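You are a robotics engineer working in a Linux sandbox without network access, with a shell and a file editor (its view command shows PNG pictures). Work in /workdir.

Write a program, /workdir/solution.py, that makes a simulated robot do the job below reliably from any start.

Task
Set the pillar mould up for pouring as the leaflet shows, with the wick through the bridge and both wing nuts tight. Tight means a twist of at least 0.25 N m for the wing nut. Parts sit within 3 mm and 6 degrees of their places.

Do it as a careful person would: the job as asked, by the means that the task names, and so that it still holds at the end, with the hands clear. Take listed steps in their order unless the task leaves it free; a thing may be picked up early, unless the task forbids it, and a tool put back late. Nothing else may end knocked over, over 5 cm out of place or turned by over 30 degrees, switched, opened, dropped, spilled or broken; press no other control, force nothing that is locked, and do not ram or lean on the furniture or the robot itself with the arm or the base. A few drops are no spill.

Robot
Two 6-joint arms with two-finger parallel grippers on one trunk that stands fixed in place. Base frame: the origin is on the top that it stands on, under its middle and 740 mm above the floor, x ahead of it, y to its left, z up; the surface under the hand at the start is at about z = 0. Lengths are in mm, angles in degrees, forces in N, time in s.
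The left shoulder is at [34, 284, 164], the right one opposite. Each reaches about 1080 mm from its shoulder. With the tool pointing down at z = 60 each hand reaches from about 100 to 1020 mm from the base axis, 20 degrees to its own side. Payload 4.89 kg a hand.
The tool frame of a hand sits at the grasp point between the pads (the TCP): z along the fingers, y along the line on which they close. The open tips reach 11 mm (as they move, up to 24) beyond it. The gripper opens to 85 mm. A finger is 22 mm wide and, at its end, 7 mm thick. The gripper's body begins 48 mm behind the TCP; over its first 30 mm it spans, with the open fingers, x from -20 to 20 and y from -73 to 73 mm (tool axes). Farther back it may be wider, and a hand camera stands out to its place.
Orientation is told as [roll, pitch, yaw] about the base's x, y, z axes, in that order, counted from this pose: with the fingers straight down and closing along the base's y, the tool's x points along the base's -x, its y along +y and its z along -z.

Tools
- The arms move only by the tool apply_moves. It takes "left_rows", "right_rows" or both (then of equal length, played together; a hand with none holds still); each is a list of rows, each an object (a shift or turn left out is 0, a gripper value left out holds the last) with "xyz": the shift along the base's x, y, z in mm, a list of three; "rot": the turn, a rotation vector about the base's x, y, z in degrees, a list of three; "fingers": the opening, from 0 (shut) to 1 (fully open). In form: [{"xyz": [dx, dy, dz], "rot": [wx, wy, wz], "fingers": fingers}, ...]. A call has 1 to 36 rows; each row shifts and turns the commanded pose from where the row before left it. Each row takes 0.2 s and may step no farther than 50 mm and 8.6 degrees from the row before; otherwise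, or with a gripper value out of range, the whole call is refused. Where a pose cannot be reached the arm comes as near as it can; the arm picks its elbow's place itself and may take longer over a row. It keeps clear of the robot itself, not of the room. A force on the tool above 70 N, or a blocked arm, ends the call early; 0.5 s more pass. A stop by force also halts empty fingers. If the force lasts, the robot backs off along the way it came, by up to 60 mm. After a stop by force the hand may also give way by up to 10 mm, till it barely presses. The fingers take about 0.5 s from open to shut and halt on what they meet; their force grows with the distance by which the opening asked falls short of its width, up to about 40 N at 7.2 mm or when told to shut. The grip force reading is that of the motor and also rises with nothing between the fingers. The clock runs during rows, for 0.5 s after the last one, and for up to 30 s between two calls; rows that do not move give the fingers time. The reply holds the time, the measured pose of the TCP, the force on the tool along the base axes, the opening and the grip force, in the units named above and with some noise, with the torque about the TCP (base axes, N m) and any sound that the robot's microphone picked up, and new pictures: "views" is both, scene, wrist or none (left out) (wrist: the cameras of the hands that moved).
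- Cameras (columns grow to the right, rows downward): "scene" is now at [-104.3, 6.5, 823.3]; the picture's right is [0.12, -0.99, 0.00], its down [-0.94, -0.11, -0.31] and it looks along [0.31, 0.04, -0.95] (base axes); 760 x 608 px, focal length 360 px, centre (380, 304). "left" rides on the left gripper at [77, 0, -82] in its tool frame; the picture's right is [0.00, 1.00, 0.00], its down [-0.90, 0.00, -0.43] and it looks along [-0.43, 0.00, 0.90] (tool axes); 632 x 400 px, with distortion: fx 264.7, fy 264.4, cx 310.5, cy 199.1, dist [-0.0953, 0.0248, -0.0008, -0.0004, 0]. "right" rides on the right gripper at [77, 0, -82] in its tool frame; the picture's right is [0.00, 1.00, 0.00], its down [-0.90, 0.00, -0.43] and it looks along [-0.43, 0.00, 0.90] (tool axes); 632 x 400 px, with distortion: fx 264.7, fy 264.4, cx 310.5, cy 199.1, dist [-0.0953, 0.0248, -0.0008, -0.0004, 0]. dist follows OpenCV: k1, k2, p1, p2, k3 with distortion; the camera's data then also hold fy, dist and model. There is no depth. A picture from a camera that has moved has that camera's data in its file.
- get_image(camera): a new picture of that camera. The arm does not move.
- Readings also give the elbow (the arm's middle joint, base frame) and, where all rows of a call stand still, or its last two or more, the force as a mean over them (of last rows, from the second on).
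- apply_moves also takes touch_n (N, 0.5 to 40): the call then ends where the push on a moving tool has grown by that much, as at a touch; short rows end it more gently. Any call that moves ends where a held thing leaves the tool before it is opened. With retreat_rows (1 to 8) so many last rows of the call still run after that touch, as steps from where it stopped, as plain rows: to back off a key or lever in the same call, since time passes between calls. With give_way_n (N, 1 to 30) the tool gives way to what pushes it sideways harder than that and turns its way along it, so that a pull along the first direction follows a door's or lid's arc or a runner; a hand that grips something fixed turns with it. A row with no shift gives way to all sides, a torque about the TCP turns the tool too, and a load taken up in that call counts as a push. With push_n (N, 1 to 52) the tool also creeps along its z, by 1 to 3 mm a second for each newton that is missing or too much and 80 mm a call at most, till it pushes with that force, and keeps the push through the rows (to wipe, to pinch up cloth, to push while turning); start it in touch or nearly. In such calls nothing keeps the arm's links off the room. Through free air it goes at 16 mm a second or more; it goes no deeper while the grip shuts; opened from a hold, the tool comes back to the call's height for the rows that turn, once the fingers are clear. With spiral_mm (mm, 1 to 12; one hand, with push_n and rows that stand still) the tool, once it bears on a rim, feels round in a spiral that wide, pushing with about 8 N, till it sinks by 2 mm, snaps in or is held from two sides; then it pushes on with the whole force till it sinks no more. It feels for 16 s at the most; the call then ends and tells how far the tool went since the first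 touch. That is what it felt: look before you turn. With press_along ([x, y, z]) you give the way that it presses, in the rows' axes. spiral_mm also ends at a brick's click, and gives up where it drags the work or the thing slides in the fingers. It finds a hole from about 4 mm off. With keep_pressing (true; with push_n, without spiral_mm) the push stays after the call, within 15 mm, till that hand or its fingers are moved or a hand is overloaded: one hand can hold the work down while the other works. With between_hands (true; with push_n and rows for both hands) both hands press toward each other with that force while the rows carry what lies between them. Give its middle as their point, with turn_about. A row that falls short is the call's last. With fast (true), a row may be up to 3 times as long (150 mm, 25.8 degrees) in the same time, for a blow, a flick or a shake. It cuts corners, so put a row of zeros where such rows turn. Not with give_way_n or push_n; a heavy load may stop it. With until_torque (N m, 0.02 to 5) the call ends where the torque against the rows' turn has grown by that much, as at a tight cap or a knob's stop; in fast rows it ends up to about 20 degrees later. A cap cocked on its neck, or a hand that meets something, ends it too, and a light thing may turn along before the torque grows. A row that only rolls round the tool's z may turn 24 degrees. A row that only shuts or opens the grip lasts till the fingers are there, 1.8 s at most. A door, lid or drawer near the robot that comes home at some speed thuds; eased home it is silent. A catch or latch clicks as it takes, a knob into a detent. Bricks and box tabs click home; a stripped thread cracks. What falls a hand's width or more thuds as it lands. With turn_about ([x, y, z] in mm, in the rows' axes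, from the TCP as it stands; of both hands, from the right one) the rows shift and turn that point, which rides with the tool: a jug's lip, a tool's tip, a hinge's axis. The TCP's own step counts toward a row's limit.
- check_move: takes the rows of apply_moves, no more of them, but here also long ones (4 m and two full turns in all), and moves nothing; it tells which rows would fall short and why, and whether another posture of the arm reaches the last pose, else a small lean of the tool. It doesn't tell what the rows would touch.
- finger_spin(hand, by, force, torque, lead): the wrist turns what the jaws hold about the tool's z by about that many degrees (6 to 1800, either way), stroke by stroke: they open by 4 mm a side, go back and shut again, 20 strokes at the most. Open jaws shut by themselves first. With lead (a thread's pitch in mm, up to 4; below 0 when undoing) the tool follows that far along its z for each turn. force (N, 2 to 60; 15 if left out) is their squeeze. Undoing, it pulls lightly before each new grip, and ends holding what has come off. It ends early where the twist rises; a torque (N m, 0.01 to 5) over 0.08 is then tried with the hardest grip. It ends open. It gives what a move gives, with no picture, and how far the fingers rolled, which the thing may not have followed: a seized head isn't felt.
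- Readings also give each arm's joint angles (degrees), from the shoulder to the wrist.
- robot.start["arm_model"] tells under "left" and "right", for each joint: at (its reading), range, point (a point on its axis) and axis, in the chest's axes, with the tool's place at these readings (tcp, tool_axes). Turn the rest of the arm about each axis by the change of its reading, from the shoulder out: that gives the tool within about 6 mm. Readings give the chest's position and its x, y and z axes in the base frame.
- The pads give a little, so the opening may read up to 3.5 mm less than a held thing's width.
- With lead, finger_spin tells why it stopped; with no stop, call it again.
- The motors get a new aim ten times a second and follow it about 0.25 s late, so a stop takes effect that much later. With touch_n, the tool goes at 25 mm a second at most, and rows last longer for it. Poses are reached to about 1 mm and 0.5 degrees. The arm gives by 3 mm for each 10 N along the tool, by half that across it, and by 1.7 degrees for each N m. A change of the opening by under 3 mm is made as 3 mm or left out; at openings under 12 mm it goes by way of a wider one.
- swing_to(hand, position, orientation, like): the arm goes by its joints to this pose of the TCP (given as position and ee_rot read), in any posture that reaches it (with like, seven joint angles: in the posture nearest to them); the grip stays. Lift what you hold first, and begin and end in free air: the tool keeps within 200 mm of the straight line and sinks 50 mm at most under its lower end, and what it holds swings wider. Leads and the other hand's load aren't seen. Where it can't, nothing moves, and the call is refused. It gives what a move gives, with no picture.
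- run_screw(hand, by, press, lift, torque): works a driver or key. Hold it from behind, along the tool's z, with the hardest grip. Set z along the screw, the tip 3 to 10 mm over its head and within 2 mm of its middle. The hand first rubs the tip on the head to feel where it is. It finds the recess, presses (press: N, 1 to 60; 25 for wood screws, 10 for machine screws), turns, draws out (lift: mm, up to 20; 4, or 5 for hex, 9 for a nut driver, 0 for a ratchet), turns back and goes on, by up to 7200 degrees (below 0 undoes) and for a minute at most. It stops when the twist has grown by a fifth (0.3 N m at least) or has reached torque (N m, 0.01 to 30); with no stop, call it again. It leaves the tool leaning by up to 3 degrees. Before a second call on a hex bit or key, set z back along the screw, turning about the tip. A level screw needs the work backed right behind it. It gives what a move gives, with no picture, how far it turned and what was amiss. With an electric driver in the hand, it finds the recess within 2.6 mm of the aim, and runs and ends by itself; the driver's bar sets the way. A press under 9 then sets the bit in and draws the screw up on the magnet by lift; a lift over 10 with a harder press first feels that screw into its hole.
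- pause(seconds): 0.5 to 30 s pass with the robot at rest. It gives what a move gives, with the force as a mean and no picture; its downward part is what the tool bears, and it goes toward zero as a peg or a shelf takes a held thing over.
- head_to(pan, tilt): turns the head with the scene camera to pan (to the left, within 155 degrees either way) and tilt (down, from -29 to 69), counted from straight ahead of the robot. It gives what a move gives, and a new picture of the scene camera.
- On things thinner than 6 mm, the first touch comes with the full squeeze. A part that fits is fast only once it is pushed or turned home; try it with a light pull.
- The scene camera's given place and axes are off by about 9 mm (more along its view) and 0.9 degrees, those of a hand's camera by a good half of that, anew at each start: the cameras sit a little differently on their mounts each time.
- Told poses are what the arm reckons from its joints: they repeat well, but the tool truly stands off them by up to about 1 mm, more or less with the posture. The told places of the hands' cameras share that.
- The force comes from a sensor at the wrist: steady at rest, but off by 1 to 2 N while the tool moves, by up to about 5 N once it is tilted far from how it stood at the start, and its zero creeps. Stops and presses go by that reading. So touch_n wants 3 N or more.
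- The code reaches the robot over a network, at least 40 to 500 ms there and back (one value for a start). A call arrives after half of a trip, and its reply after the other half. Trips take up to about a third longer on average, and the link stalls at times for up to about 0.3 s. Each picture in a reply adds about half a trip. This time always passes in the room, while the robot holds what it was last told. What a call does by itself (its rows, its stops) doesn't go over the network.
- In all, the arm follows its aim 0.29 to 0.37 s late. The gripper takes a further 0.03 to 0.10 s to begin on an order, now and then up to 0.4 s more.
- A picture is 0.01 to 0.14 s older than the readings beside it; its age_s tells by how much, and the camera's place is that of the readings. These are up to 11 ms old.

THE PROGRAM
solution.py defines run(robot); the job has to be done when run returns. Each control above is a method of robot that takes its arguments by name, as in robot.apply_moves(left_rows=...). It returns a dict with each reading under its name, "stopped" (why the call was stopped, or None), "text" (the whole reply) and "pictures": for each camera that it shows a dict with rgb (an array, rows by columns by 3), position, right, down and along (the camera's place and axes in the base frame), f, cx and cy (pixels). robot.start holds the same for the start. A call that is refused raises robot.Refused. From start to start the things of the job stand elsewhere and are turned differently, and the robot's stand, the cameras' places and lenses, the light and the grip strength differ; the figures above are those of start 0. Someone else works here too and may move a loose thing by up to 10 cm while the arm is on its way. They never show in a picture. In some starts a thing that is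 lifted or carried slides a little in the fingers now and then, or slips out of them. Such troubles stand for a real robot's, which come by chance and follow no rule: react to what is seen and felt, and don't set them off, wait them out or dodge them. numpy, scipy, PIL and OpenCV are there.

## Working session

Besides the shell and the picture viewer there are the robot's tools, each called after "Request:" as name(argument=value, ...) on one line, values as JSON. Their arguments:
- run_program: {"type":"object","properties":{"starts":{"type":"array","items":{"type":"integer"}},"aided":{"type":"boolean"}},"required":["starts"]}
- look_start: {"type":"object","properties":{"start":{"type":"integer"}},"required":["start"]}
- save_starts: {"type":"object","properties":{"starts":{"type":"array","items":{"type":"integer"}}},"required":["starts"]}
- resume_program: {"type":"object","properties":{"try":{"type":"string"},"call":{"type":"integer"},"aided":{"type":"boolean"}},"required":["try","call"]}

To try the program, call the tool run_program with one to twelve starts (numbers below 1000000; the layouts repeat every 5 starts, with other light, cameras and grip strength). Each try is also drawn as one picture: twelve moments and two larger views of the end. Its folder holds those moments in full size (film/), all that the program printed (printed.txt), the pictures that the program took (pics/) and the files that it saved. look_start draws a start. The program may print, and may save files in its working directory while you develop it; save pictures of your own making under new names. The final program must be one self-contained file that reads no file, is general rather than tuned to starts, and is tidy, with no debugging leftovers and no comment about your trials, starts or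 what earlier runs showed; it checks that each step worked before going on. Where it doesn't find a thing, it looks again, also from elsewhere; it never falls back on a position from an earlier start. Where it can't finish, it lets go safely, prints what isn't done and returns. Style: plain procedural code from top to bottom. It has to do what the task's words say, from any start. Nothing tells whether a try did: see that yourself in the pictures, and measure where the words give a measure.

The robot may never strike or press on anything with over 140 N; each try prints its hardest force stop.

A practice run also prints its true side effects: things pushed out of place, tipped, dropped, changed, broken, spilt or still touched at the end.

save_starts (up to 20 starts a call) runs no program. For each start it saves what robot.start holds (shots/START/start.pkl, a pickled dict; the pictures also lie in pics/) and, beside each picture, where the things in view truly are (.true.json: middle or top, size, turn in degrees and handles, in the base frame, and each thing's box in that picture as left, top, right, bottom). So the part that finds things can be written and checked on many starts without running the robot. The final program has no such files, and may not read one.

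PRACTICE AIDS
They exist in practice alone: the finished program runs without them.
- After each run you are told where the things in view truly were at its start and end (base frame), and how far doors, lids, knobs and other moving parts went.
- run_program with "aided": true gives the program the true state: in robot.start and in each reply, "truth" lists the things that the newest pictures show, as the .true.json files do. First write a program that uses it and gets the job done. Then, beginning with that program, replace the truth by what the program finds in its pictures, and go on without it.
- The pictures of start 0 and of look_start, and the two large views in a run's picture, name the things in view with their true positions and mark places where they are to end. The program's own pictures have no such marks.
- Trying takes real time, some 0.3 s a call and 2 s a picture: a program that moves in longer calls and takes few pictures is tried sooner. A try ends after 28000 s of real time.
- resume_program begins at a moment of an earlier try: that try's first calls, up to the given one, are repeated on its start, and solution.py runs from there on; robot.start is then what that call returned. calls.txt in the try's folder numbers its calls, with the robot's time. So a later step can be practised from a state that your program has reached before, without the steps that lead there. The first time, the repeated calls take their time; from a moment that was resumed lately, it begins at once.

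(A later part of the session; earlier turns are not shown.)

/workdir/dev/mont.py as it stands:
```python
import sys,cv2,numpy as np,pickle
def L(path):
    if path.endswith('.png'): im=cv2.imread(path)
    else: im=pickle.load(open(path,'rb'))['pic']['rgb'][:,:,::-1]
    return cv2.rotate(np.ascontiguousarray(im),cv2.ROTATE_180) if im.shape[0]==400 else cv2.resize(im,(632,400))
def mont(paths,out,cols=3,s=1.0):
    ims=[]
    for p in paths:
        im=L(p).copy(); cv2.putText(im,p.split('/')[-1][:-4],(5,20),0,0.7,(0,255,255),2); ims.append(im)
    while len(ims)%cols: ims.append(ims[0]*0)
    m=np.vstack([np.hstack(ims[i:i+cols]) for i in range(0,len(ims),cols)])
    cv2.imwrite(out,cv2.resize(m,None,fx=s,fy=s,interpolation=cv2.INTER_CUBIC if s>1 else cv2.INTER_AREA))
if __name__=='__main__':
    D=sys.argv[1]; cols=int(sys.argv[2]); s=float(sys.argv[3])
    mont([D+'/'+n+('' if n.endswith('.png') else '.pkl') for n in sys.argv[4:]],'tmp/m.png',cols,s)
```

View /workdir/tmp/leaf.png

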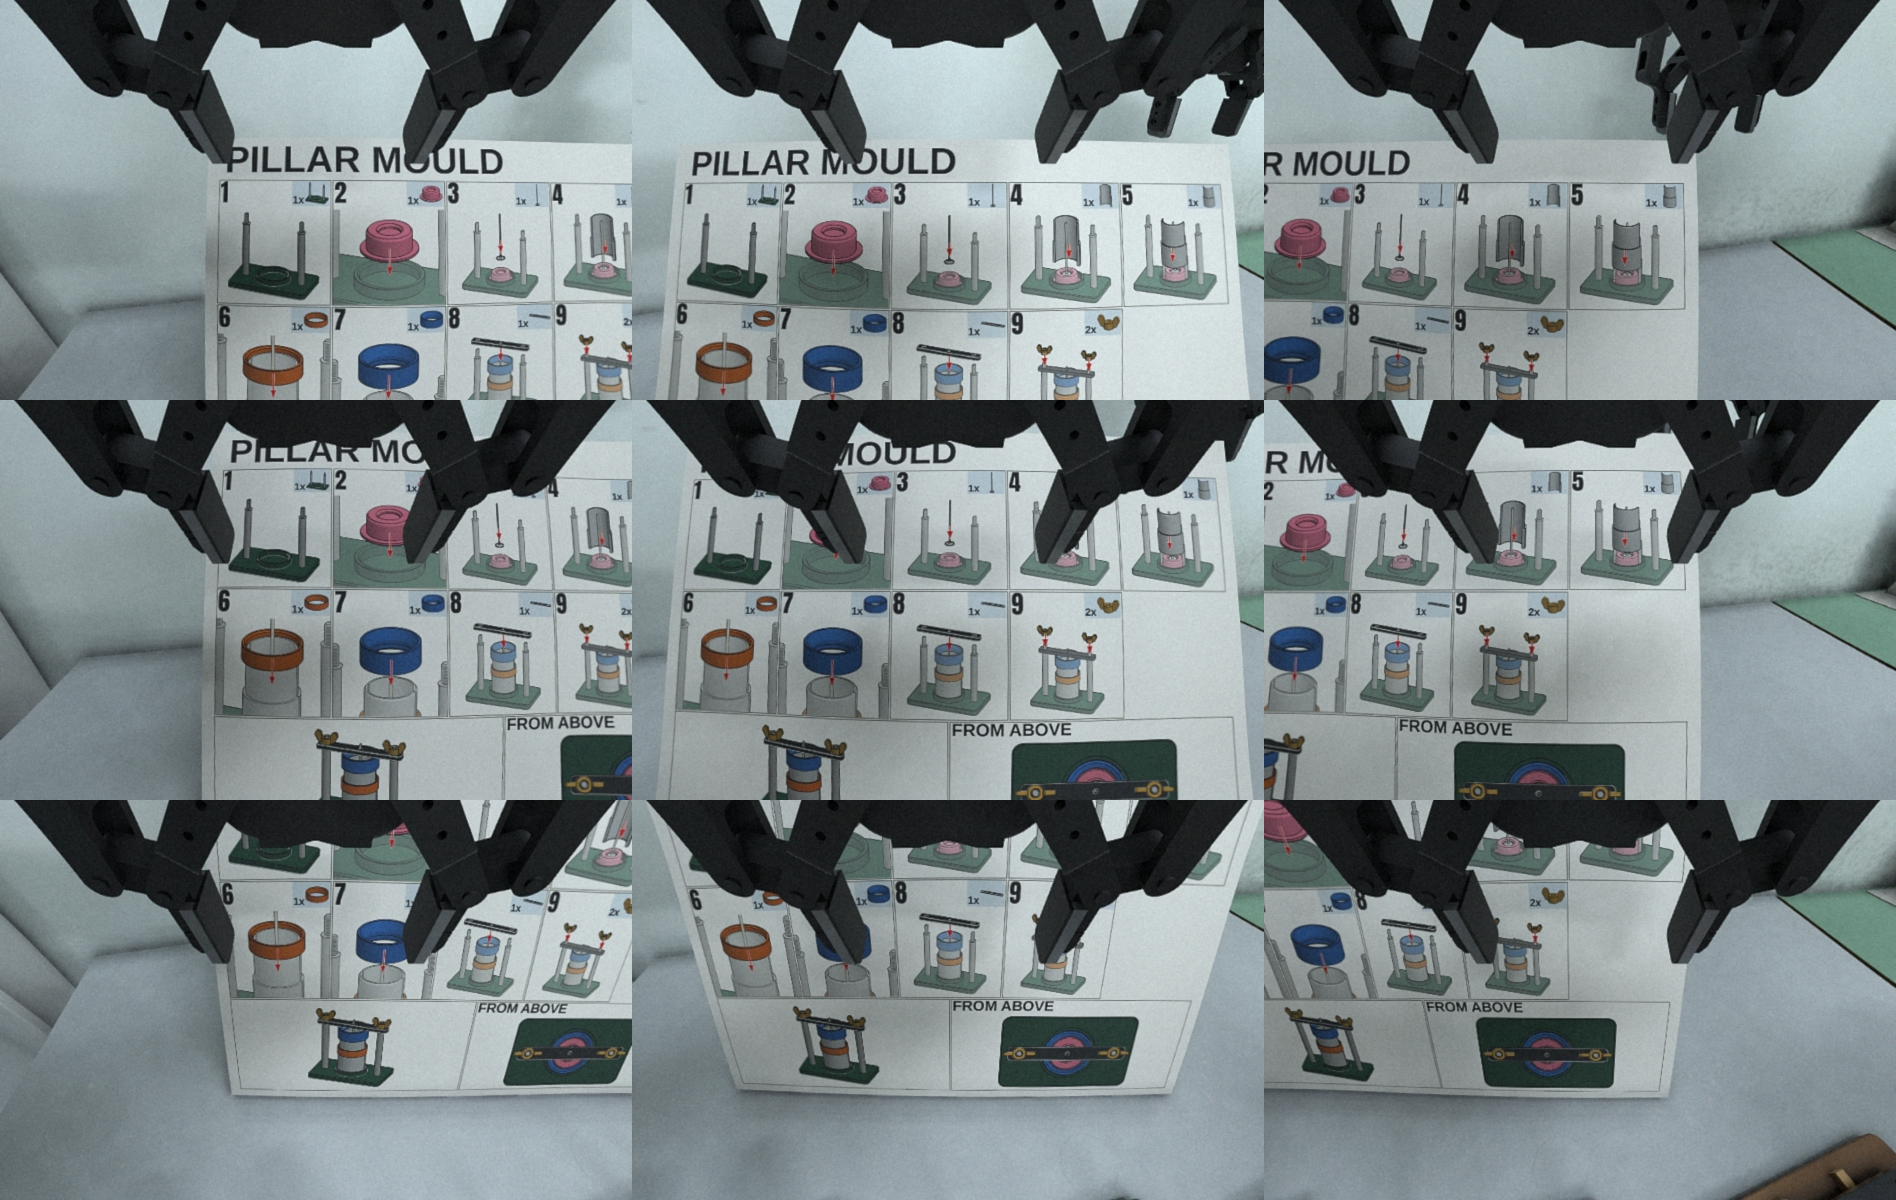

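```bash
cd /workdir; python dev/mont.py runs/004_start0 3 1 Ls0 Ls1 Ls2 Ls3 Ls4 Ls5 Ls6 Ls7 Lt0 Lt1 Le0 Le1; ls runs/004_start0 runs/010_start0; cat solution.py | tail -60
```

```text
runs/004_start0:
Le0.pkl
Le1.pkl
Le2.pkl
Lh0.pkl
Lh1.pkl
Lh2.pkl
Lh3.pkl
Lh4.pkl
Lh5.pkl
Ls0.pkl
Ls1.pkl
Ls2.pkl
Ls3.pkl
Ls4.pkl
Ls5.pkl
Ls6.pkl
Ls7.pkl
Lt0.pkl
Lt1.pkl
Rb0.pkl
Rb1.pkl
Rb2.pkl
Rb3.pkl
Rb4.pkl
Rb5.pkl
Rb6.pkl
Rb7.pkl
Rb8.pkl
Rn0.pkl
Rn1.pkl
Rs0.pkl
Rs1.pkl
Rs2.pkl
Rs3.pkl
Rs4.pkl
Rs5.pkl
calls.txt
film
film.png
pics
printed.txt
solution.py

runs/010_start0:
calls.txt
film
film.png
h0.pkl
h1.pkl
h2.pkl
h2r.pkl
pics
printed.txt
solution.py
        q = unpolar(h, th0 + t * (th1 - th0), r0 + t * (r1 - r0), z0 + t * (z1 - z0)); Rq = rotm([0, 0, yaw0 + t * (yaw1 - yaw0)])
        rows += rows_to(p, R, q, Rq); p, R = q, Rq
    while rows:
        S['r'] = S['robot'].apply_moves(**{h + '_rows': rows[:36]}); rows = rows[36:]
    print('sweep', h, S['r'][h + '_position'], S['r'][h + '_joint angles'], S['r']['stopped'])
def code(t):
    import re
    if 'every row' in t: return 'ok   '
    m = re.search(r'\(row (\d+): (.*?); short by (\d+)', t)
    why = m.group(2)
    return m.group(1) + ('B' if 'body' in why else 'J' if 'joint' in why else 'A' if 'other' in why else '?' + why) + m.group(3).ljust(3)

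def park(h):
    p, _ = pose(h); s = SIDE[h]
    go(h, [p[0], p[1], max(p[2], 400)])
    sweep(h, 0, 260, 520, 0)
    sweep(h, 90, 260, 520, s * 90)
    sweep(h, 90, 450, 430, s * 90)
def unpark(h):
    s = SIDE[h]
    sweep(h, 90, 260, 520, s * 90)
    sweep(h, 0, 260, 520, 0)
    go(h, [280, s * 100, 400])
    go(h, [250, s * 20, 300])

def run(robot):
    S['robot'] = robot; S['r'] = robot.start
    np.set_printoptions(precision=2, suppress=True)
    for h in ('left', 'right'):
        p, _ = pose(h)
        go(h, [p[0], p[1], 400])
    go('right', [300, -200, 400])
    go('left', [300, 200, 400])
    go('right', [300, -100, 330], rotm([0, 0, 0]))
    go('left', [300, 130, 420], rotm([0, -35, -90]))
    shot('left', 'h0')
    go('right', [300, -100, 330], rotm([0, 0, 90]), fingers=0.07)
    still('right', 4)
    shot('left', 'h1')
    go('right', [300, -100, 330], rotm([0, 0, -90]), fingers=0.6)
    still('right', 4)
    shot('left', 'h2'); shot('right', 'h2r')
    go('left', [300, 250, 400], rotm([0, 0, 0]))
    h = 'right'
    go(h, [290, -60, 200], rotm([0, 0, 0]))
    still(h, 3)
    p0, Ra = pose(h); cmd = p0.copy()
    for d in ([0, 0, 0], [0, 0, -30], [0, 0, 0], [0.3, 0, 0], [0.3, 0, 0], [0.3, 0, 0], [-0.3, 0, 0], [-0.3, 0, 0], [0, 0.5, 0], [0, -0.5, 0], [0, 0, -5], [0, 0, -40], [0, 0, 0], [0, 0, 40], [20, 0, 0], [-20, 0, 0], [0, 0, -10], [0, 0, -10], [0, 0, -10]):
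        S['r'] = robot.apply_moves(right_rows=[{'xyz': d}]); cmd += d
        a = pose(h)[0] - cmd
        still(h, 2)
        print(d, a, pose(h)[0] - cmd, S['r']['right_ee_rot'], S['r']['right_wrist_force'])
    for f in (1, 0.68, 0.5, 0.2, 0.0):
        go(h, [290, -60, 34], fingers=f); still(h, 3)
        r = S['r'] = robot.apply_moves(right_rows=[{'xyz': [0, 0, -1]}] * 30, touch_n=4)
        print(f, r['right_gripper_width'], r['right_position'], r['right_wrist_force'], r['right_finger_force'], r['stopped'])
        r = still(h, 3); print('   ', r['right_position'], r['right_wrist_force'])
        go(h, [290, -60, 34])
    print(r['text'])
    go(h, [290, -60, 200])
```

View /workdir/tmp/m.png

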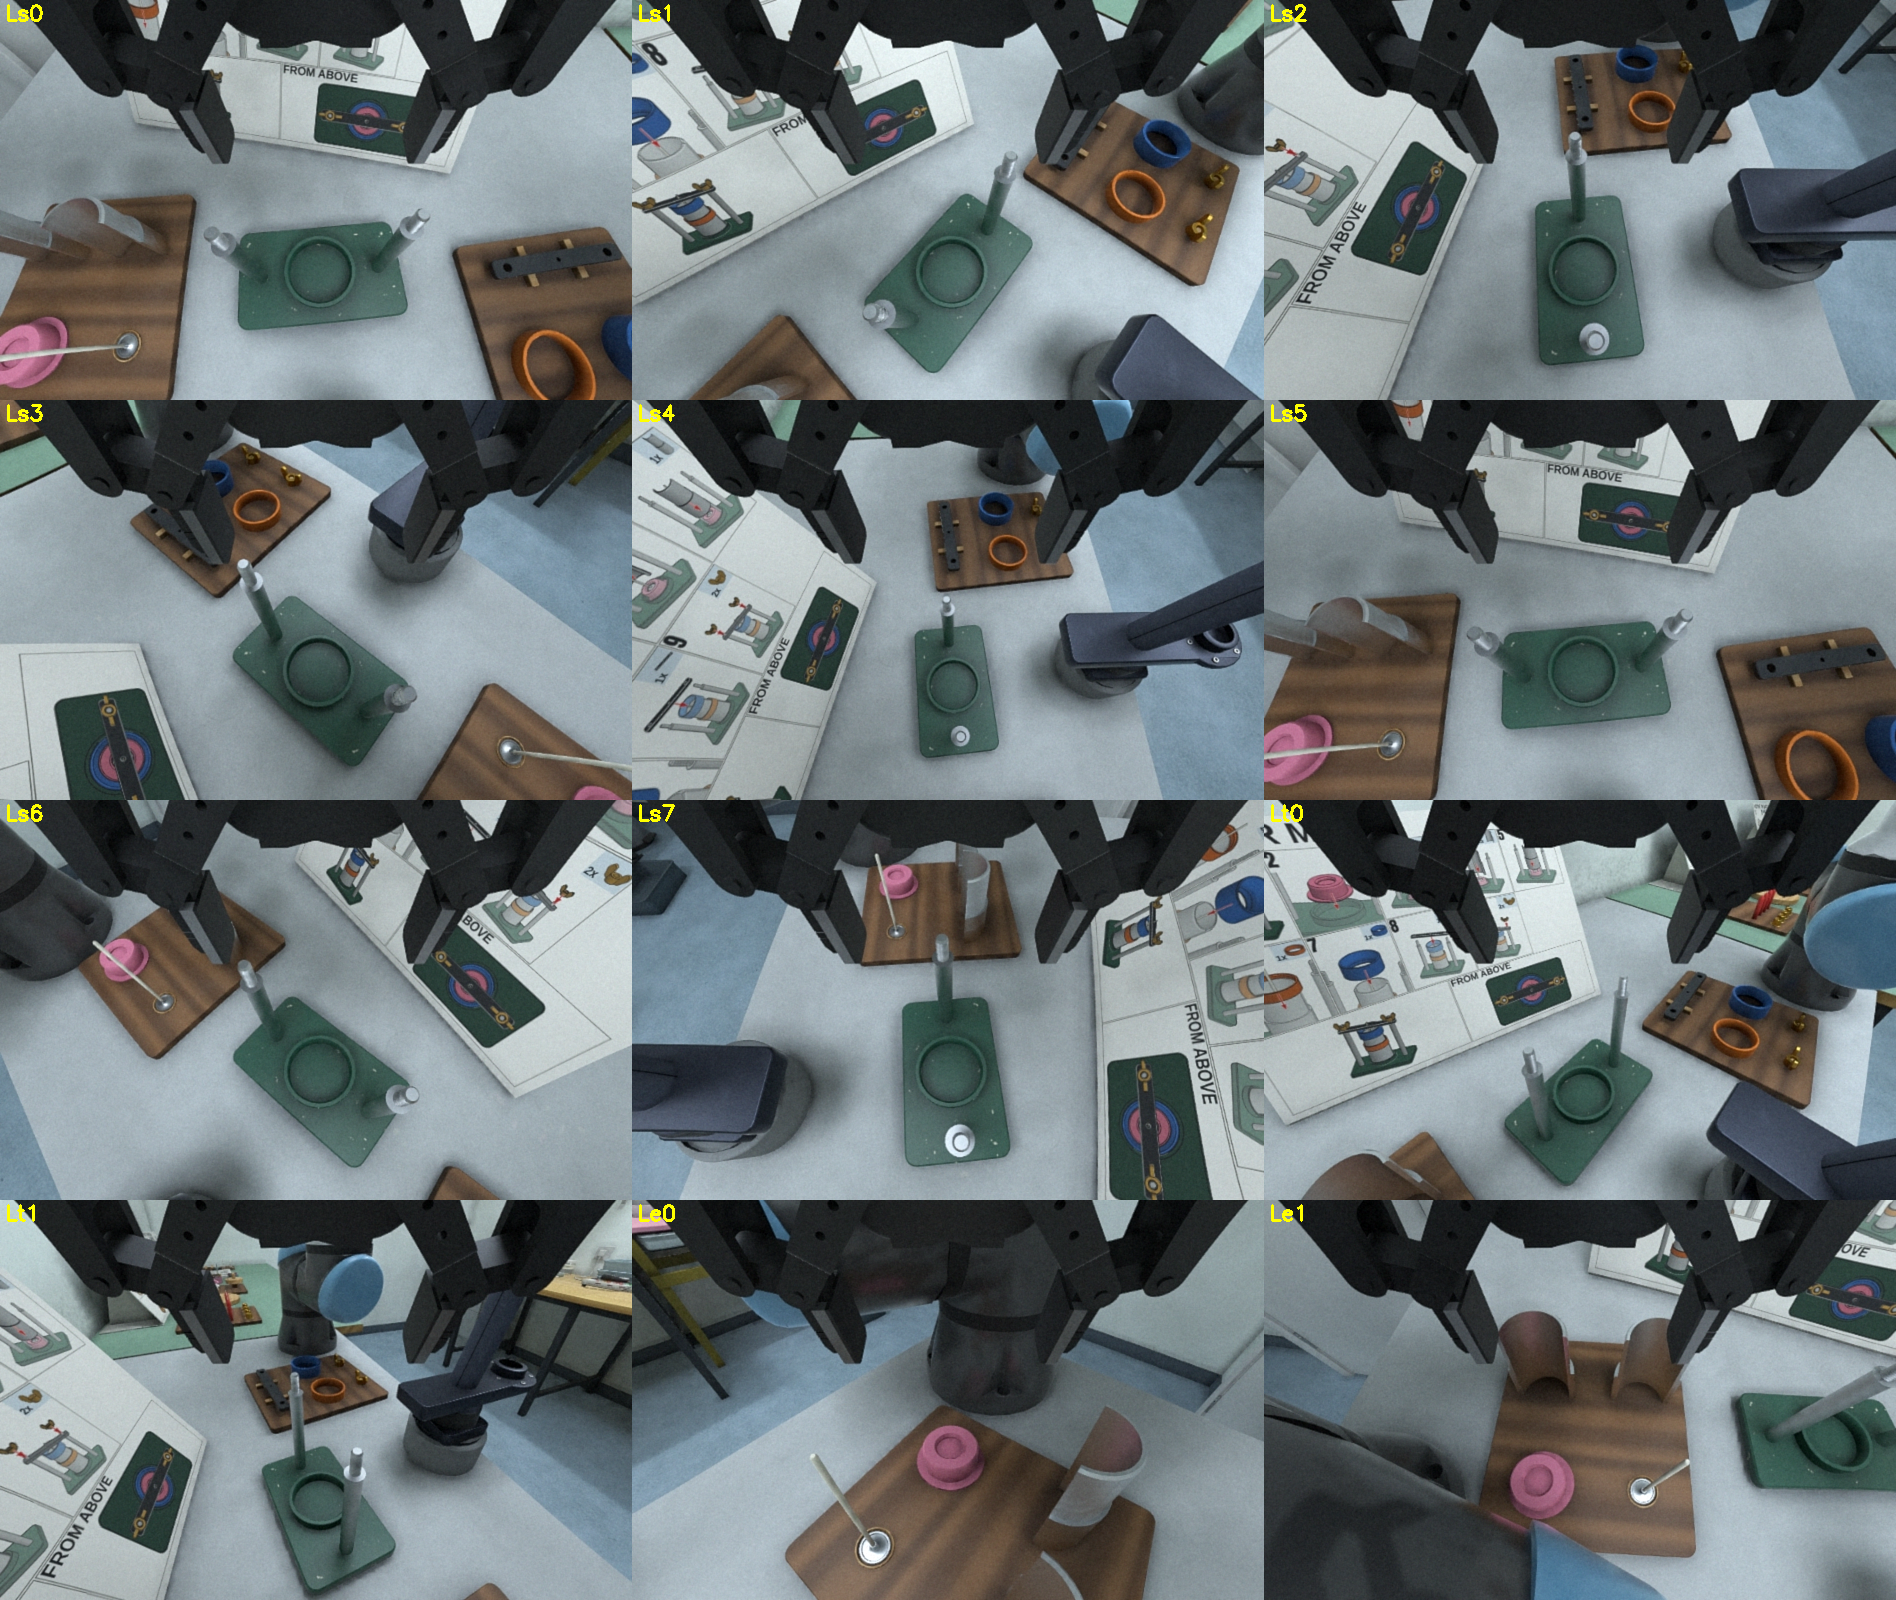

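```bash
cd /workdir; cat > dev/lib0.py <<'EOF'
import numpy as np, cv2, pickle
from scipy.spatial.transform import Rotation as Rot
np.set_printoptions(precision=2, suppress=True, linewidth=160)
DOWN = np.diag([-1.0, 1.0, -1.0])
SIDE = {'left': 1, 'right': -1}
CAM_AT = np.array([77.0, 0.0, -81.8])
W = {'bias': {}, 'n': 0}

def turn(rv): return Rot.from_rotvec(rv, degrees=True).as_matrix()
def upright(yaw): return turn([0, 0, yaw]) @ DOWN
def unit(a): return np.array([np.cos(np.radians(a)), np.sin(np.radians(a)), 0.0])
def wrap(a, span=360): return (a + span / 2) % span - span / 2
def pose(h):
    r = W['r']
    return np.array(r[h + '_position'], float) - W['bias'].get(h, 0), Rot.from_euler('xyz', r[h + '_ee_rot'], degrees=True).as_matrix() @ DOWN
def yaw_of(R): return np.degrees(np.arctan2(-R[0, 1], R[1, 1]))
def width(h): return W['r'][h + '_gripper_width']
def force(h): return np.array(W['r'][h + '_wrist_force'])
def begin(robot):
    W['robot'], W['r'] = robot, robot.start
    for h in SIDE:
        if h in robot.start.get('pictures', {}):
            p, R = pose(h)
            W['bias'][h] = p + R @ CAM_AT - np.array(robot.start['pictures'][h]['position'])
    print('bias', W['bias'])
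def play(h, rows, **kw):
    for i in range(0, len(rows), 36):
        r = W['r'] = W['robot'].apply_moves(**{h + '_rows': rows[i:i + 36]}, **kw)
        if r['stopped']: break
    return r
def line(p0, Ra, p1, Rb, step=45):
    rv = Rot.from_matrix(Rb @ Ra.T).as_rotvec(degrees=True); d = np.asarray(p1, float) - p0
    n = int(max(1, np.ceil(np.linalg.norm(d) / step), np.ceil(np.linalg.norm(rv) / 8)))
    return [{'xyz': (d / n).tolist(), 'rot': (rv / n).tolist()} for _ in range(n)]
STILL = {'xyz': [0, 0, 0]}
def go(h, p, R=None, opening=None, step=45, rest=0, **kw):
    p0, Ra = pose(h)
    rows = line(p0, Ra, p, Ra if R is None else R, step) + [STILL] * rest
    if opening is not None: rows[0] = dict(rows[0], fingers=opening / 85)
    r = play(h, rows, **kw)
    if 'touch_n' not in kw and (r['stopped'] or np.linalg.norm(pose(h)[0] - p) > 4): print(h, 'SHORT', np.round(p, 1), pose(h)[0], r['stopped'])
    return r
def fine(h, p, R, step=20):
    go(h, p, R, step=step, rest=1)
    for _ in range(3):
        q, Q = pose(h)
        if np.linalg.norm(q - p) < 0.3 and Rot.from_matrix(R @ Q.T).magnitude() < 0.004: break
        go(h, p, R, rest=1)
def grip(h, opening):
    play(h, [{'fingers': opening / 85}, STILL, STILL])
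    return width(h)
def shot(h, name):
    r = play(h, [STILL] * 2, views='wrist')
    W['n'] += 1
    pickle.dump({'pic': r['pictures'][h], 'pose': pose(h), 'truth': r.get('truth'), 'w': width(h), 'h': h}, open(name + '.pkl', 'wb'))
    return r
def polar(h, p):
    dx, dy = p[0] - 60, SIDE[h] * p[1] - 420; d = np.hypot(dx, dy)
    return np.degrees(np.arctan2(dy, dx) + np.arcsin(134 / d)), np.sqrt(d * d - 134 ** 2)
def unpolar(h, th, r, z):
    c, sn = np.cos(np.radians(th)), np.sin(np.radians(th))
    return np.array([60 + r * c + 134 * sn, SIDE[h] * (420 + r * sn - 134 * c), z])
def sweep(h, th1, r1, z1, yaw1):
    p, R = pose(h); th0, r0 = polar(h, p); yaw0 = W['r'][h + '_ee_rot'][2]; z0 = p[2]
    n = int(max(2, abs(th1 - th0) / 4.5, abs(yaw1 - yaw0) / 7.9, abs(r1 - r0) / 30, abs(z1 - z0) / 30)) + 1
    rows = []
    for t in np.arange(1, n + 1) / n:
        q, Q = unpolar(h, th0 + t * (th1 - th0), r0 + t * (r1 - r0), z0 + t * (z1 - z0)), upright(yaw0 + t * (yaw1 - yaw0))
        rows += line(p, R, q, Q); p, R = q, Q
    play(h, rows)
def park(h):
    p, _ = pose(h)
    go(h, [p[0], p[1], max(p[2], 400)])
    sweep(h, 0, 200, 520, 0); sweep(h, -30, 120, 520, 0); sweep(h, -90, 120, 520, -SIDE[h] * 90)
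def unpark(h):
    sweep(h, -30, 120, 520, 0); sweep(h, -20, 300, 450, 0)
    go(h, [280, SIDE[h] * 100, 400], upright(0))
def say(h, tag):
    r = W['r']; p, R = pose(h)
    print(tag, p, np.array(r[h + '_ee_rot']), 'F', force(h), 'T', np.array(r[h + '_torque']), 'w', width(h), r[h + '_finger_force'], r['stopped'] or '', r.get('sound') or '')
def things(r, name):
    t = r['truth']; t = t['things'] if isinstance(t, dict) else t
    return [x for x in t if name in x['name']]
def tell(r, *names):
    for n in names:
        for t in things(r, n): print('    ', t['name'], t['centre'], t['yaw'], t['tilt'], t['foot_top_z'])
def hop(h, p, R, opening=None, z=280):
    q, Q = pose(h)
    if q[2] < z - 3: go(h, [q[0], q[1], z], Q)
    go(h, [p[0], p[1], z], R, opening)
    go(h, p, R)
def lower(h, dz, n=4, step=1.0):
    return play(h, [{'xyz': [0, 0, -step]}] * int(round(dz / step)), touch_n=n)
EOF
cat > dev/a1.py <<'EOF'

def run(robot):
    begin(robot)
    for h in SIDE:
        p, _ = pose(h); go(h, [p[0], p[1], 400])
    park('left')
    h = 'right'
    go(h, [280, -100, 400], upright(0))
    go(h, [250, -20, 300], upright(45))
    C = np.array([188., 30, 0]); sy = -85
    for i, (d, yaw) in enumerate([((50, 50, 230), 45), ((-20, 60, 200), 90), ((20, 0, 200), 0), ((10, 70, 200), 0), ((20, -30, 200), -45), ((60, 20, 290), 0)]):
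        go(h, C + d, upright(yaw)); shot(h, f'cal{i}')
    for i, (p, yaw) in enumerate([((200, 200, 280), 45), ((170, 290, 280), 90)]):
        go(h, p, upright(yaw)); r = shot(h, f'ov{i}')
    print(type(r['truth']), str(r['truth'])[:300])
    # seal
    R = upright(100); s = np.array([113., 287, 0])
    hop(h, s + [0, 0, 150], R, 60); shot(h, 'seal0')
    go(h, s + [0, 0, 80], R); shot(h, 'seal1')
    fine(h, s + [0, 0, 48], R); shot(h, 'seal2')
    grip(h, 39); say(h, 'seal grip')
    go(h, s + [0, 0, 80], R, step=15); r = shot(h, 'seal3'); say(h, 'seal up'); tell(r, 'seal')
    R = upright(sy + 90 + 48)
    hop(h, C + [0, 0, 200], R); shot(h, 'seal4')
    go(h, C + [0, 0, 100], R, step=25); shot(h, 'seal5')
    fine(h, C + [0, 0, 64], R); r = shot(h, 'seal6'); say(h, 'seal over'); tell(r, 'seal')
    lower(h, 20); say(h, 'seal down'); r = shot(h, 'seal7'); tell(r, 'seal', 'stand'); print(r['text'][:600])
    r = play(h, [STILL] * 5, push_n=15); say(h, 'seal push'); print(r['text'][:600])
    grip(h, 55); r = shot(h, 'seal8'); tell(r, 'seal')
    go(h, C + [0, 0, 200], R); r = shot(h, 'seal9'); tell(r, 'seal', 'stand')
    # wick
    R = upright(90); s = np.array([119., 203, 0])
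    hop(h, s + [0, 0, 200], R, 30); shot(h, 'wick0')
    go(h, s + [0, 0, 155], R); shot(h, 'wick1')
    fine(h, s + [0, 0, 129], R); shot(h, 'wick2')
    grip(h, 0); say(h, 'wick grip')
    go(h, s + [0, 0, 160], R, step=15); r = shot(h, 'wick3'); say(h, 'wick up'); tell(r, 'wick')
    R = upright(sy + 90 + 48)
    hop(h, C + [0, 0, 230], R); shot(h, 'wick4')
    fine(h, C + [0, 0, 154], R); r = shot(h, 'wick5'); say(h, 'wick over'); tell(r, 'wick')
    lower(h, 14, 3); say(h, 'wick down'); r = shot(h, 'wick6'); tell(r, 'wick', 'seal'); print(r['text'][:600])
    grip(h, 20); r = shot(h, 'wick7'); tell(r, 'wick')
    go(h, C + [0, 0, 200], R); r = shot(h, 'wick8'); tell(r, 'wick', 'stand')
EOF
cat dev/lib0.py dev/a1.py > solution.py
```

```text
(no output)
```

Request:
run_program(starts=[0], aided=true)

```text
start 0: the program ran to its end; ended at 127 s after 84 calls; force stops 0; side effects: none; picture: runs/011_start0/film.png
truly, at the start (base frame, mm): mould stand middle [188.0, 30.0, 71.0], turned -85.0 degrees; pink mould seal middle [113.0, 287.0, 23.0], turned -86.0 degrees; long wick middle [119.0, 203.0, 66.0], turned -86.0 degrees; mould shell middle [208.0, 300.0, 57.0], turned -86.0 degrees; mould shell middle [215.0, 212.0, 57.0], turned -86.0 degrees; orange clamp band middle [103.0, -167.0, 20.0], turned -83.0 degrees; blue pouring collar middle [113.0, -259.0, 23.0], turned -83.0 degrees; wick bridge middle [193.0, -203.0, 24.0], turned -83.0 degrees; wing nut middle [32.0, -182.0, 22.0], turned -83.0 degrees; wing nut middle [41.0, -261.0, 22.0], turned -83.0 degrees; pillar mould leaflet middle [441.0, 61.0, 133.0], turned -101.0 degrees
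truly, at the end (base frame, mm): mould stand middle [188.0, 30.0, 71.0], turned -85.0 degrees; pink mould seal middle [187.0, 30.0, 25.0], turned -134.0 degrees; long wick middle [187.0, 30.0, 85.0], turned -122.0 degrees; mould shell middle [208.0, 300.0, 57.0], turned -86.0 degrees; mould shell middle [214.0, 212.0, 57.0], turned -86.0 degrees; orange clamp band middle [103.0, -167.0, 20.0], turned -83.0 degrees; blue pouring collar middle [113.0, -259.0, 23.0], turned -83.0 degrees; wick bridge middle [193.0, -203.0, 24.0], turned -83.0 degrees; wing nut middle [32.0, -182.0, 22.0], turned -83.0 degrees; wing nut middle [41.0, -261.0, 22.0], turned -83.0 degrees; pillar mould leaflet middle [441.0, 61.0, 133.0], turned -101.0 degrees; shell board middle [167.0, 253.0, 7.0], turned -86.0 degrees; collar board middle [116.0, -212.0, 11.0], turned -83.0 degrees
_torque: [0.02, -0.07, 0.02]
left_gripper_width: 85.3
left_finger_force: 0.0
left_joint angles: [88.9, -39.2, 0.0, 86.1, 47.0, 89.8, -1.1]
left_elbow: [47.9, 688.0, 494.1]
right_position: [187.5, 31.3, 48.8]
right_ee_rot: [0.5, -0.3, 53.0]
right_wrist_force: [-0.5, -0.5, 9.0]
right_mean force: [-1.22, -1.44, 9.81]
right_torque: [-0.03, 0.05, 0.03]
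right_gripper_width: 40.7
right_finger_force: 8.6
right_joint angles: [57.4, 11.4, 0.0, 126.4, 1
     pink mould seal [187.0, 31.0, 25.0] -134.0 0 [14.0, 35.0]
     pink mould seal [187.0, 31.0, 25.0] -134.0 0 [14.0, 35.0]
     mould stand [188.0, 30.0, 71.0] -85.0 0 [0.0, 142.0]
wick grip [119.2 203.6 128.9] [ 0.   0.2 90.2] F [ 0.4 -0.4  0.2] T [0.04 0.03 0.  ] w 2.8 34.4  
wick up [118.8 203.3 160.3] [ 0.  -0.2 90.2] F [ 0.3 -0.3 -0.1] T [ 0.02  0.03 -0.02] w 2.8 33.8  
     long wick [118.0, 203.0, 97.0] -85.0 0 [44.0, 151.0]
     wick bridge [193.0, -203.0, 24.0] -83.0 0 [20.0, 28.0]
wick over [187.9  30.5 153.6] [-0.1  0.4 52.8] F [0.2 0.4 0.1] T [-0.08  0.    0.01] w 2.8 34.8  
     long wick [186.0, 30.0, 90.0] -122.0 0 [37.0, 144.0]
     wick bridge [193.0, -203.0, 24.0] -83.0 0 [20.0, 28.0]
wick down [188.2  30.9 147.8] [-0.1  0.4 52.8] F [ 0.2 -0.1  0.9] T [ 0.02 -0.01  0.02] w 2.8 34.5 stopped in row 8 (right hand): the force on the tool changed by as much as was asked; the commanded pose now lies on the row's line, as far along as the tool got 
     long wick [187.0, 30.0, 85.0] -122.0 0 [31.0, 138.0]
     wick bridge [193.0, -203.0, 24.0] -83.0 0 [20.0, 28.0]
     pink mould seal [187.0, 30.0, 25.0] -134.0 0 [14.0, 35.0]
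t: 122.0
left_position: [-72.7, 299.2, 519.2]
left_ee_rot: [-0.2, 0.0, -90.1]
left_wrist_force: [-0.3, -0.2, 0.2]
left_mean force: [-0.21, -0.13, 0.12]
left_torque: [0.05, -0.06, 0.01]
left_gripper_width: 85.3
left_finger_force: 0.0
left_joint angles: [88.9, -39.2, 0.0, 86.1, 47.0, 89.8, -1.1]
left_elbow: [47.9, 688.0, 494.1]
right_position: [187.4, 31.3, 148.2]
right_ee_rot: [-0.1, 0.4, 52.8]
right_wrist_force: [0.2, 0.2, 0.8]
right_mean force: [0.23, 0.06, 1.0]
right_torque: [-0.03, 0.0, 0.02]
right_gripper_width: 2.8
right_finger_force: 34.6
right_joint angles: [57.7, 1.7, 0.0, 118.6, 119.9
     long wick [187.0, 30.0, 85.0] -122.0 0 [31.0, 138.0]
     wick bridge [193.0, -203.0, 24.0] -83.0 0 [20.0, 28.0]
     long wick [187.0, 30.0, 85.0] -122.0 0 [31.0, 138.0]
     wick bridge [193.0, -203.0, 24.0] -83.0 0 [20.0, 28.0]
     mould stand [188.0, 30.0, 71.0] -85.0 0 [0.0, 142.0]
```

```bash
cd /workdir; grep -v "^left\|^right_\|bridge" runs/011_start0/printed.txt | cut -c1-330 | head -50; python dev/mont.py runs/011_start0 3 1 seal0 seal2 seal3 seal5 seal6 seal8 wick0 wick1 wick3 wick4 wick5 wick8
```

```text
bias {'left': array([ 0.8, -0.3,  0. ]), 'right': array([-0.8,  0.4,  0.3])}
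<class 'list'> [{'name': 'mould stand', 'centre': [188.0, 30.0, 71.0], 'size': [156.0, 92.0, 142.0], 'yaw': -85.0, 'tilt': 0, 'foot_top_z': [0.0, 142.0]}, {'name': 'pink mould seal', 'centre': [113.0, 287.0, 23.0], 'size': [55.0, 55.0, 21.0], 'yaw': -86.0, 'tilt': 0, 'foot_top_z': [12.0, 33.0]}, {'name': 'long wic
seal grip [112.8 287.1  48.8] [ -0.2   0.  100. ] F [-0.3 -0.1  3. ] T [-0.08  0.   -0.01] w 40.7 8.7  
seal up [112.8 286.4  79.4] [ -0.1   0.  100.1] F [ 0.3  0.1 -0.6] T [-0.04  0.05  0.  ] w 40.7 8.0  
     pink mould seal [112.0, 286.0, 53.0] -86.0 0 [42.0, 64.0]
seal over [187.6  30.1  64.5] [ 0.5 -0.2 52.9] F [ 0.4  0.3 -0.4] T [-0.05  0.07  0.02] w 40.7 8.2  
     pink mould seal [187.0, 30.0, 38.0] -133.0 1 [27.0, 49.0]
seal down [187.9  30.4  51.1] [ 0.4 -0.2 52.9] F [ 0.1 -0.3  1. ] T [0.06 0.   0.03] w 40.7 8.5 stopped in row 16 (right hand): the force on the tool changed by as much as was asked; the commanded pose now lies on the row's line, as far along as the tool got 
     pink mould seal [187.0, 30.0, 25.0] -133.0 1 [14.0, 36.0]
     mould stand [188.0, 30.0, 71.0] -85.0 0 [0.0, 142.0]
t: 80.2
seal push [188.3  30.9  48.5] [ 0.5 -0.3 53. ] F [-0.5 -0.5  9. ] T [-0.03  0.05  0.03] w 40.7 8.6  
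t: 82.1
     pink mould seal [187.0, 31.0, 25.0] -134.0 0 [14.0, 35.0]
     pink mould seal [187.0, 31.0, 25.0] -134.0 0 [14.0, 35.0]
     mould stand [188.0, 30.0, 71.0] -85.0 0 [0.0, 142.0]
wick grip [119.2 203.6 128.9] [ 0.   0.2 90.2] F [ 0.4 -0.4  0.2] T [0.04 0.03 0.  ] w 2.8 34.4  
wick up [118.8 203.3 160.3] [ 0.  -0.2 90.2] F [ 0.3 -0.3 -0.1] T [ 0.02  0.03 -0.02] w 2.8 33.8  
     long wick [118.0, 203.0, 97.0] -85.0 0 [44.0, 151.0]
wick over [187.9  30.5 153.6] [-0.1  0.4 52.8] F [0.2 0.4 0.1] T [-0.08  0.    0.01] w 2.8 34.8  
     long wick [186.0, 30.0, 90.0] -122.0 0 [37.0, 144.0]
wick down [188.2  30.9 147.8] [-0.1  0.4 52.8] F [ 0.2 -0.1  0.9] T [ 0.02 -0.01  0.02] w 2.8 34.5 stopped in row 8 (right hand): the force on the tool changed by as much as was asked; the commanded pose now lies on the row's line, as far along as the tool got 
     long wick [187.0, 30.0, 85.0] -122.0 0 [31.0, 138.0]
     pink mould seal [187.0, 30.0, 25.0] -134.0 0 [14.0, 35.0]
t: 122.0
     long wick [187.0, 30.0, 85.0] -122.0 0 [31.0, 138.0]
     long wick [187.0, 30.0, 85.0] -122.0 0 [31.0, 138.0]
     mould stand [188.0, 30.0, 71.0] -85.0 0 [0.0, 142.0]
```

View /workdir/tmp/m.png

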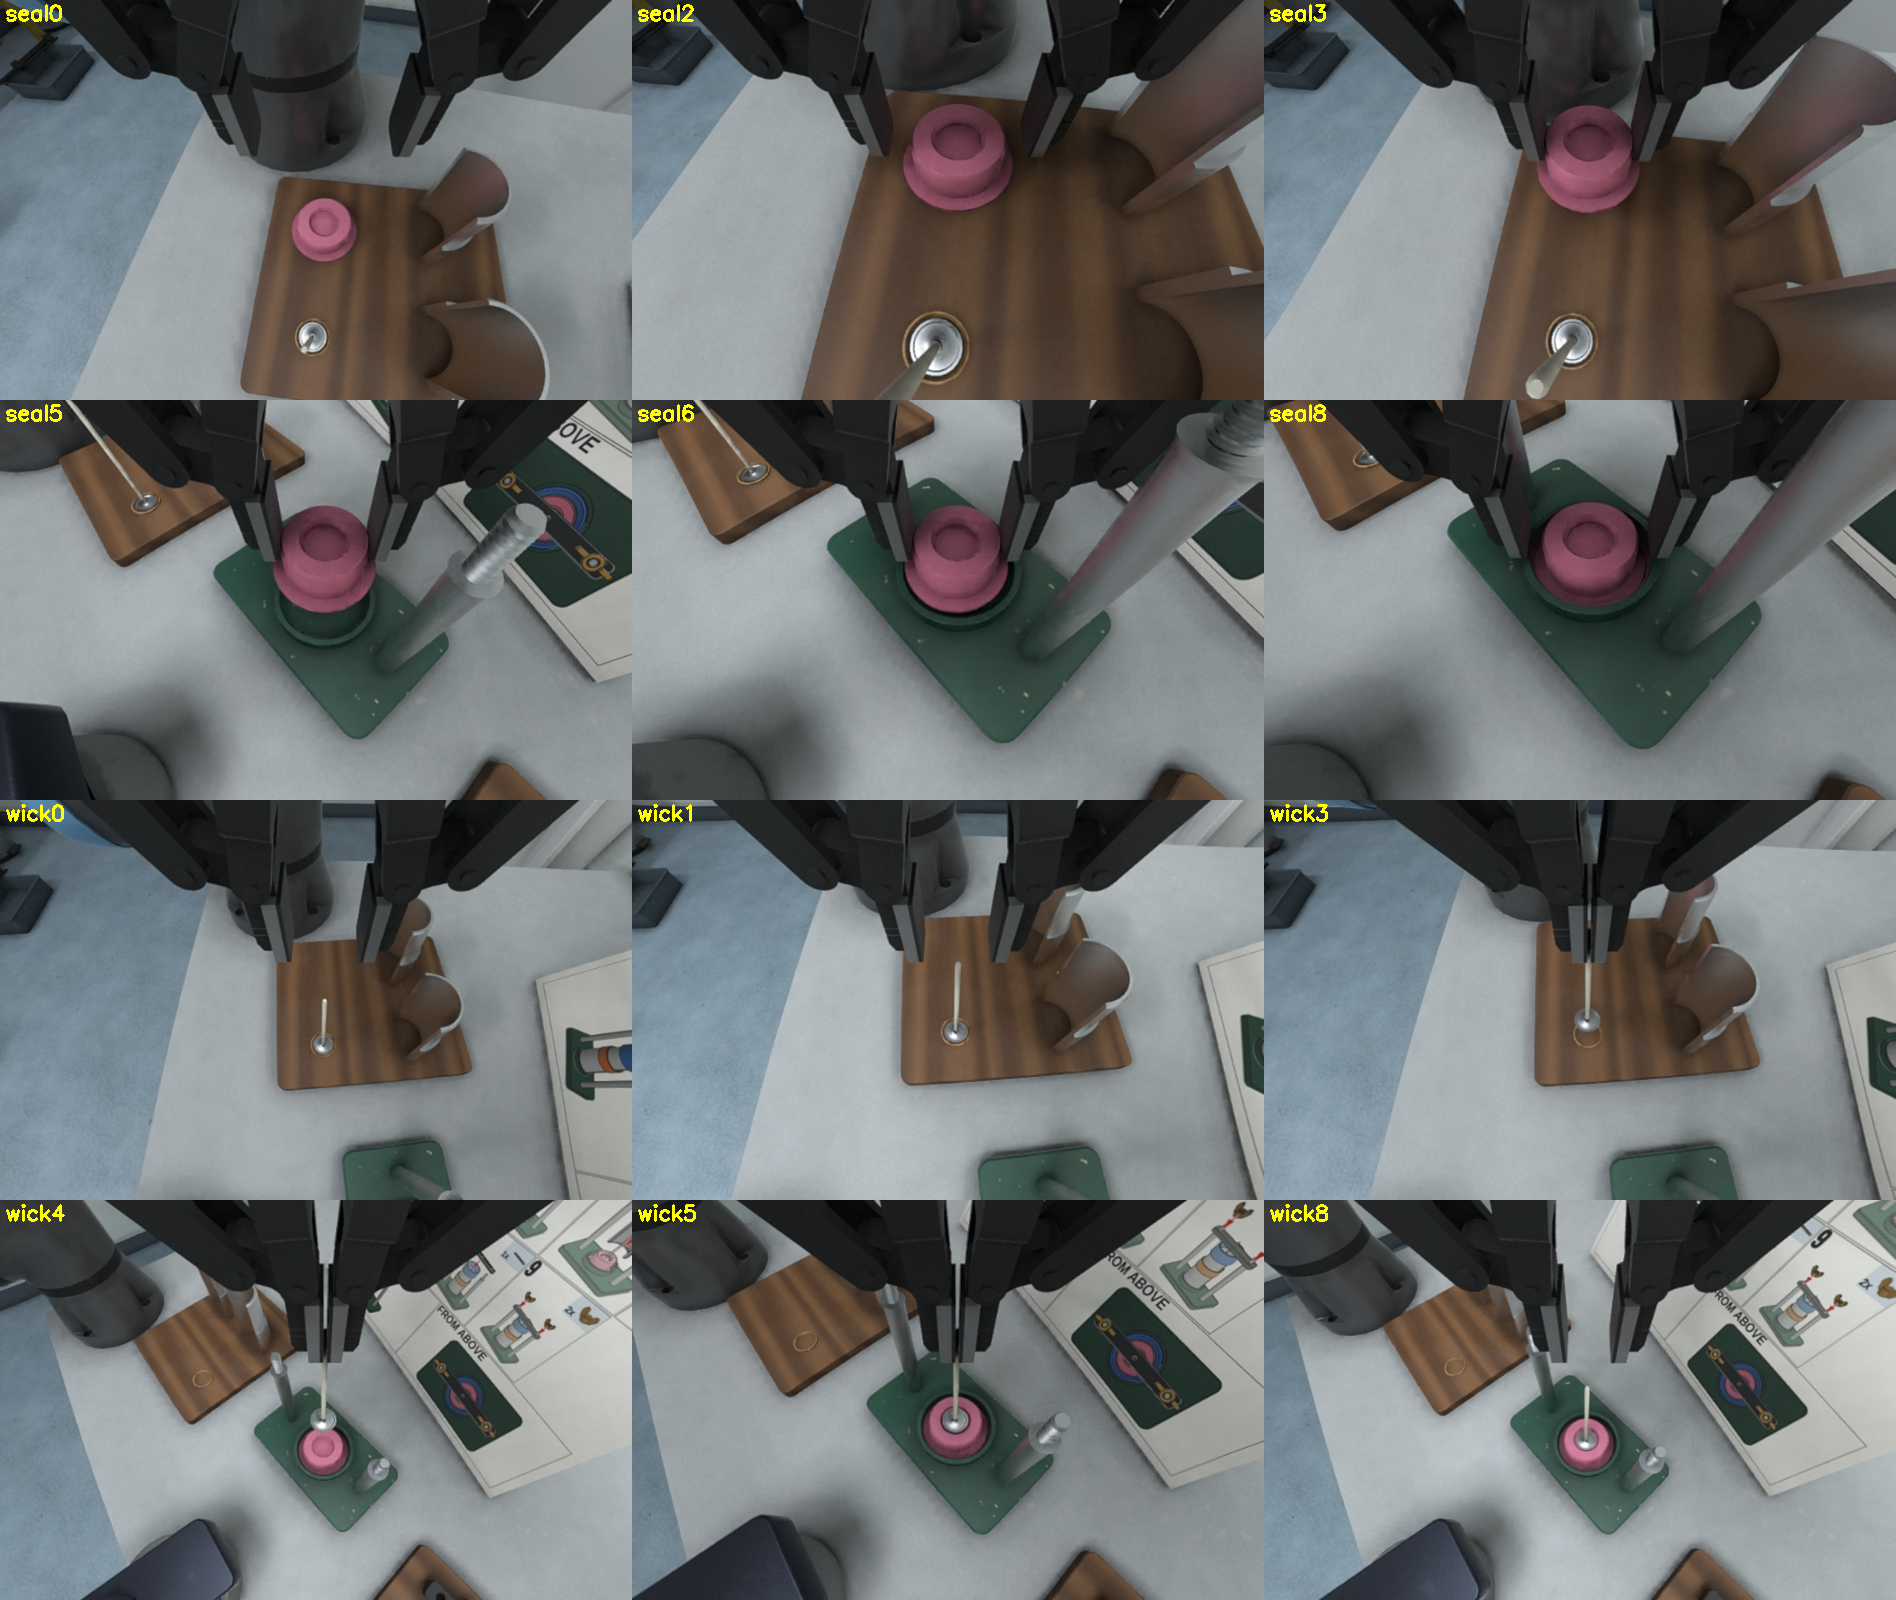

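```bash
cd /workdir; tail -3 runs/011_start0/calls.txt | cut -c1-200
python - <<'EOF'
s=open('dev/lib0.py').read()
s=s.replace("""    print('bias', W['bias'])""","""    if len(W['bias']) < 2: W['bias'] = {'left': np.array([0.8, -0.3, 0.]), 'right': np.array([-0.8, 0.4, 0.3])}""")
s=s.replace("r['stopped'] or ''","(r['stopped'] or '')[:70]")
open('dev/lib0.py','w').write(s)
EOF
cat > dev/a2.py <<'EOF'

def run(robot):
    begin(robot)
    h = 'right'
    C = np.array([187.6, 30.1, 0]); sy = -85
    for k, (ax, a) in enumerate([((200.7, 211.0, 0), 5), ((194.4, 299.0, 0), 185)]):
        ax = np.array(ax); u = unit(4); R = upright(94)
        g = ax + 22 * u
        hop(h, g + [0, 0, 190], R, 24); shot(h, f'sh{k}a')
        go(h, g + [0, 0, 140], R); shot(h, f'sh{k}b')
        fine(h, g + [0, 0, 118], R); shot(h, f'sh{k}c')
        grip(h, 0); say(h, 'grip')
        go(h, g + [0, 0, 150], R, step=15); r = shot(h, f'sh{k}d'); say(h, 'up'); tell(r, 'mould shell')
        v = unit(a); R = upright(a + 90 if k == 0 else a - 270)
        if k: go(h, g + [0, 0, 280], upright(94)); go(h, C + [0, 0, 280], upright(0))
        hop(h, C + 25 * v + [0, 0, 260], R); shot(h, f'sh{k}e')
        go(h, C + 25 * v + [0, 0, 190], R, step=25); shot(h, f'sh{k}f')
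        fine(h, C + 25 * v + [0, 0, 146], R); r = shot(h, f'sh{k}g'); say(h, 'over'); tell(r, 'mould shell')
        lower(h, 11); say(h, 'beside')
        go(h, C + 21.7 * v + [0, 0, 135], R, step=1, rest=1); r = shot(h, f'sh{k}h'); say(h, 'in'); tell(r, 'mould shell', 'seal', 'wick')
        lower(h, 18); say(h, 'down'); r = shot(h, f'sh{k}i'); tell(r, 'mould shell', 'seal', 'long')
        r = play(h, [STILL] * 10, push_n=20); say(h, 'push'); tell(shot(h, f'sh{k}j'), 'mould shell', 'seal', 'long')
        p = pose(h)[0]
        for i in range(8):
            play(h, [dict(STILL, fingers=9.5 / 85)]); print(width(h), end=' ')
        say(h, 'open'); r = shot(h, f'sh{k}k'); tell(r, 'mould shell', 'long')
        go(h, pose(h)[0] + [0, 0, 15], R, step=4)
        go(h, C + 27 * v + [0, 0, 200], R, step=25); r = shot(h, f'sh{k}l'); tell(r, 'mould shell', 'long', 'stand')
    for i, yaw in enumerate((-45, 0, 50)):
        go(h, C + [0, 0, 190], upright(yaw)); shot(h, f'shx{i}')
EOF
cat dev/lib0.py dev/a2.py > solution.py
```

```text
82 124.9 s apply_moves
83 126.1 s apply_moves
84 127.3 s apply_moves
```

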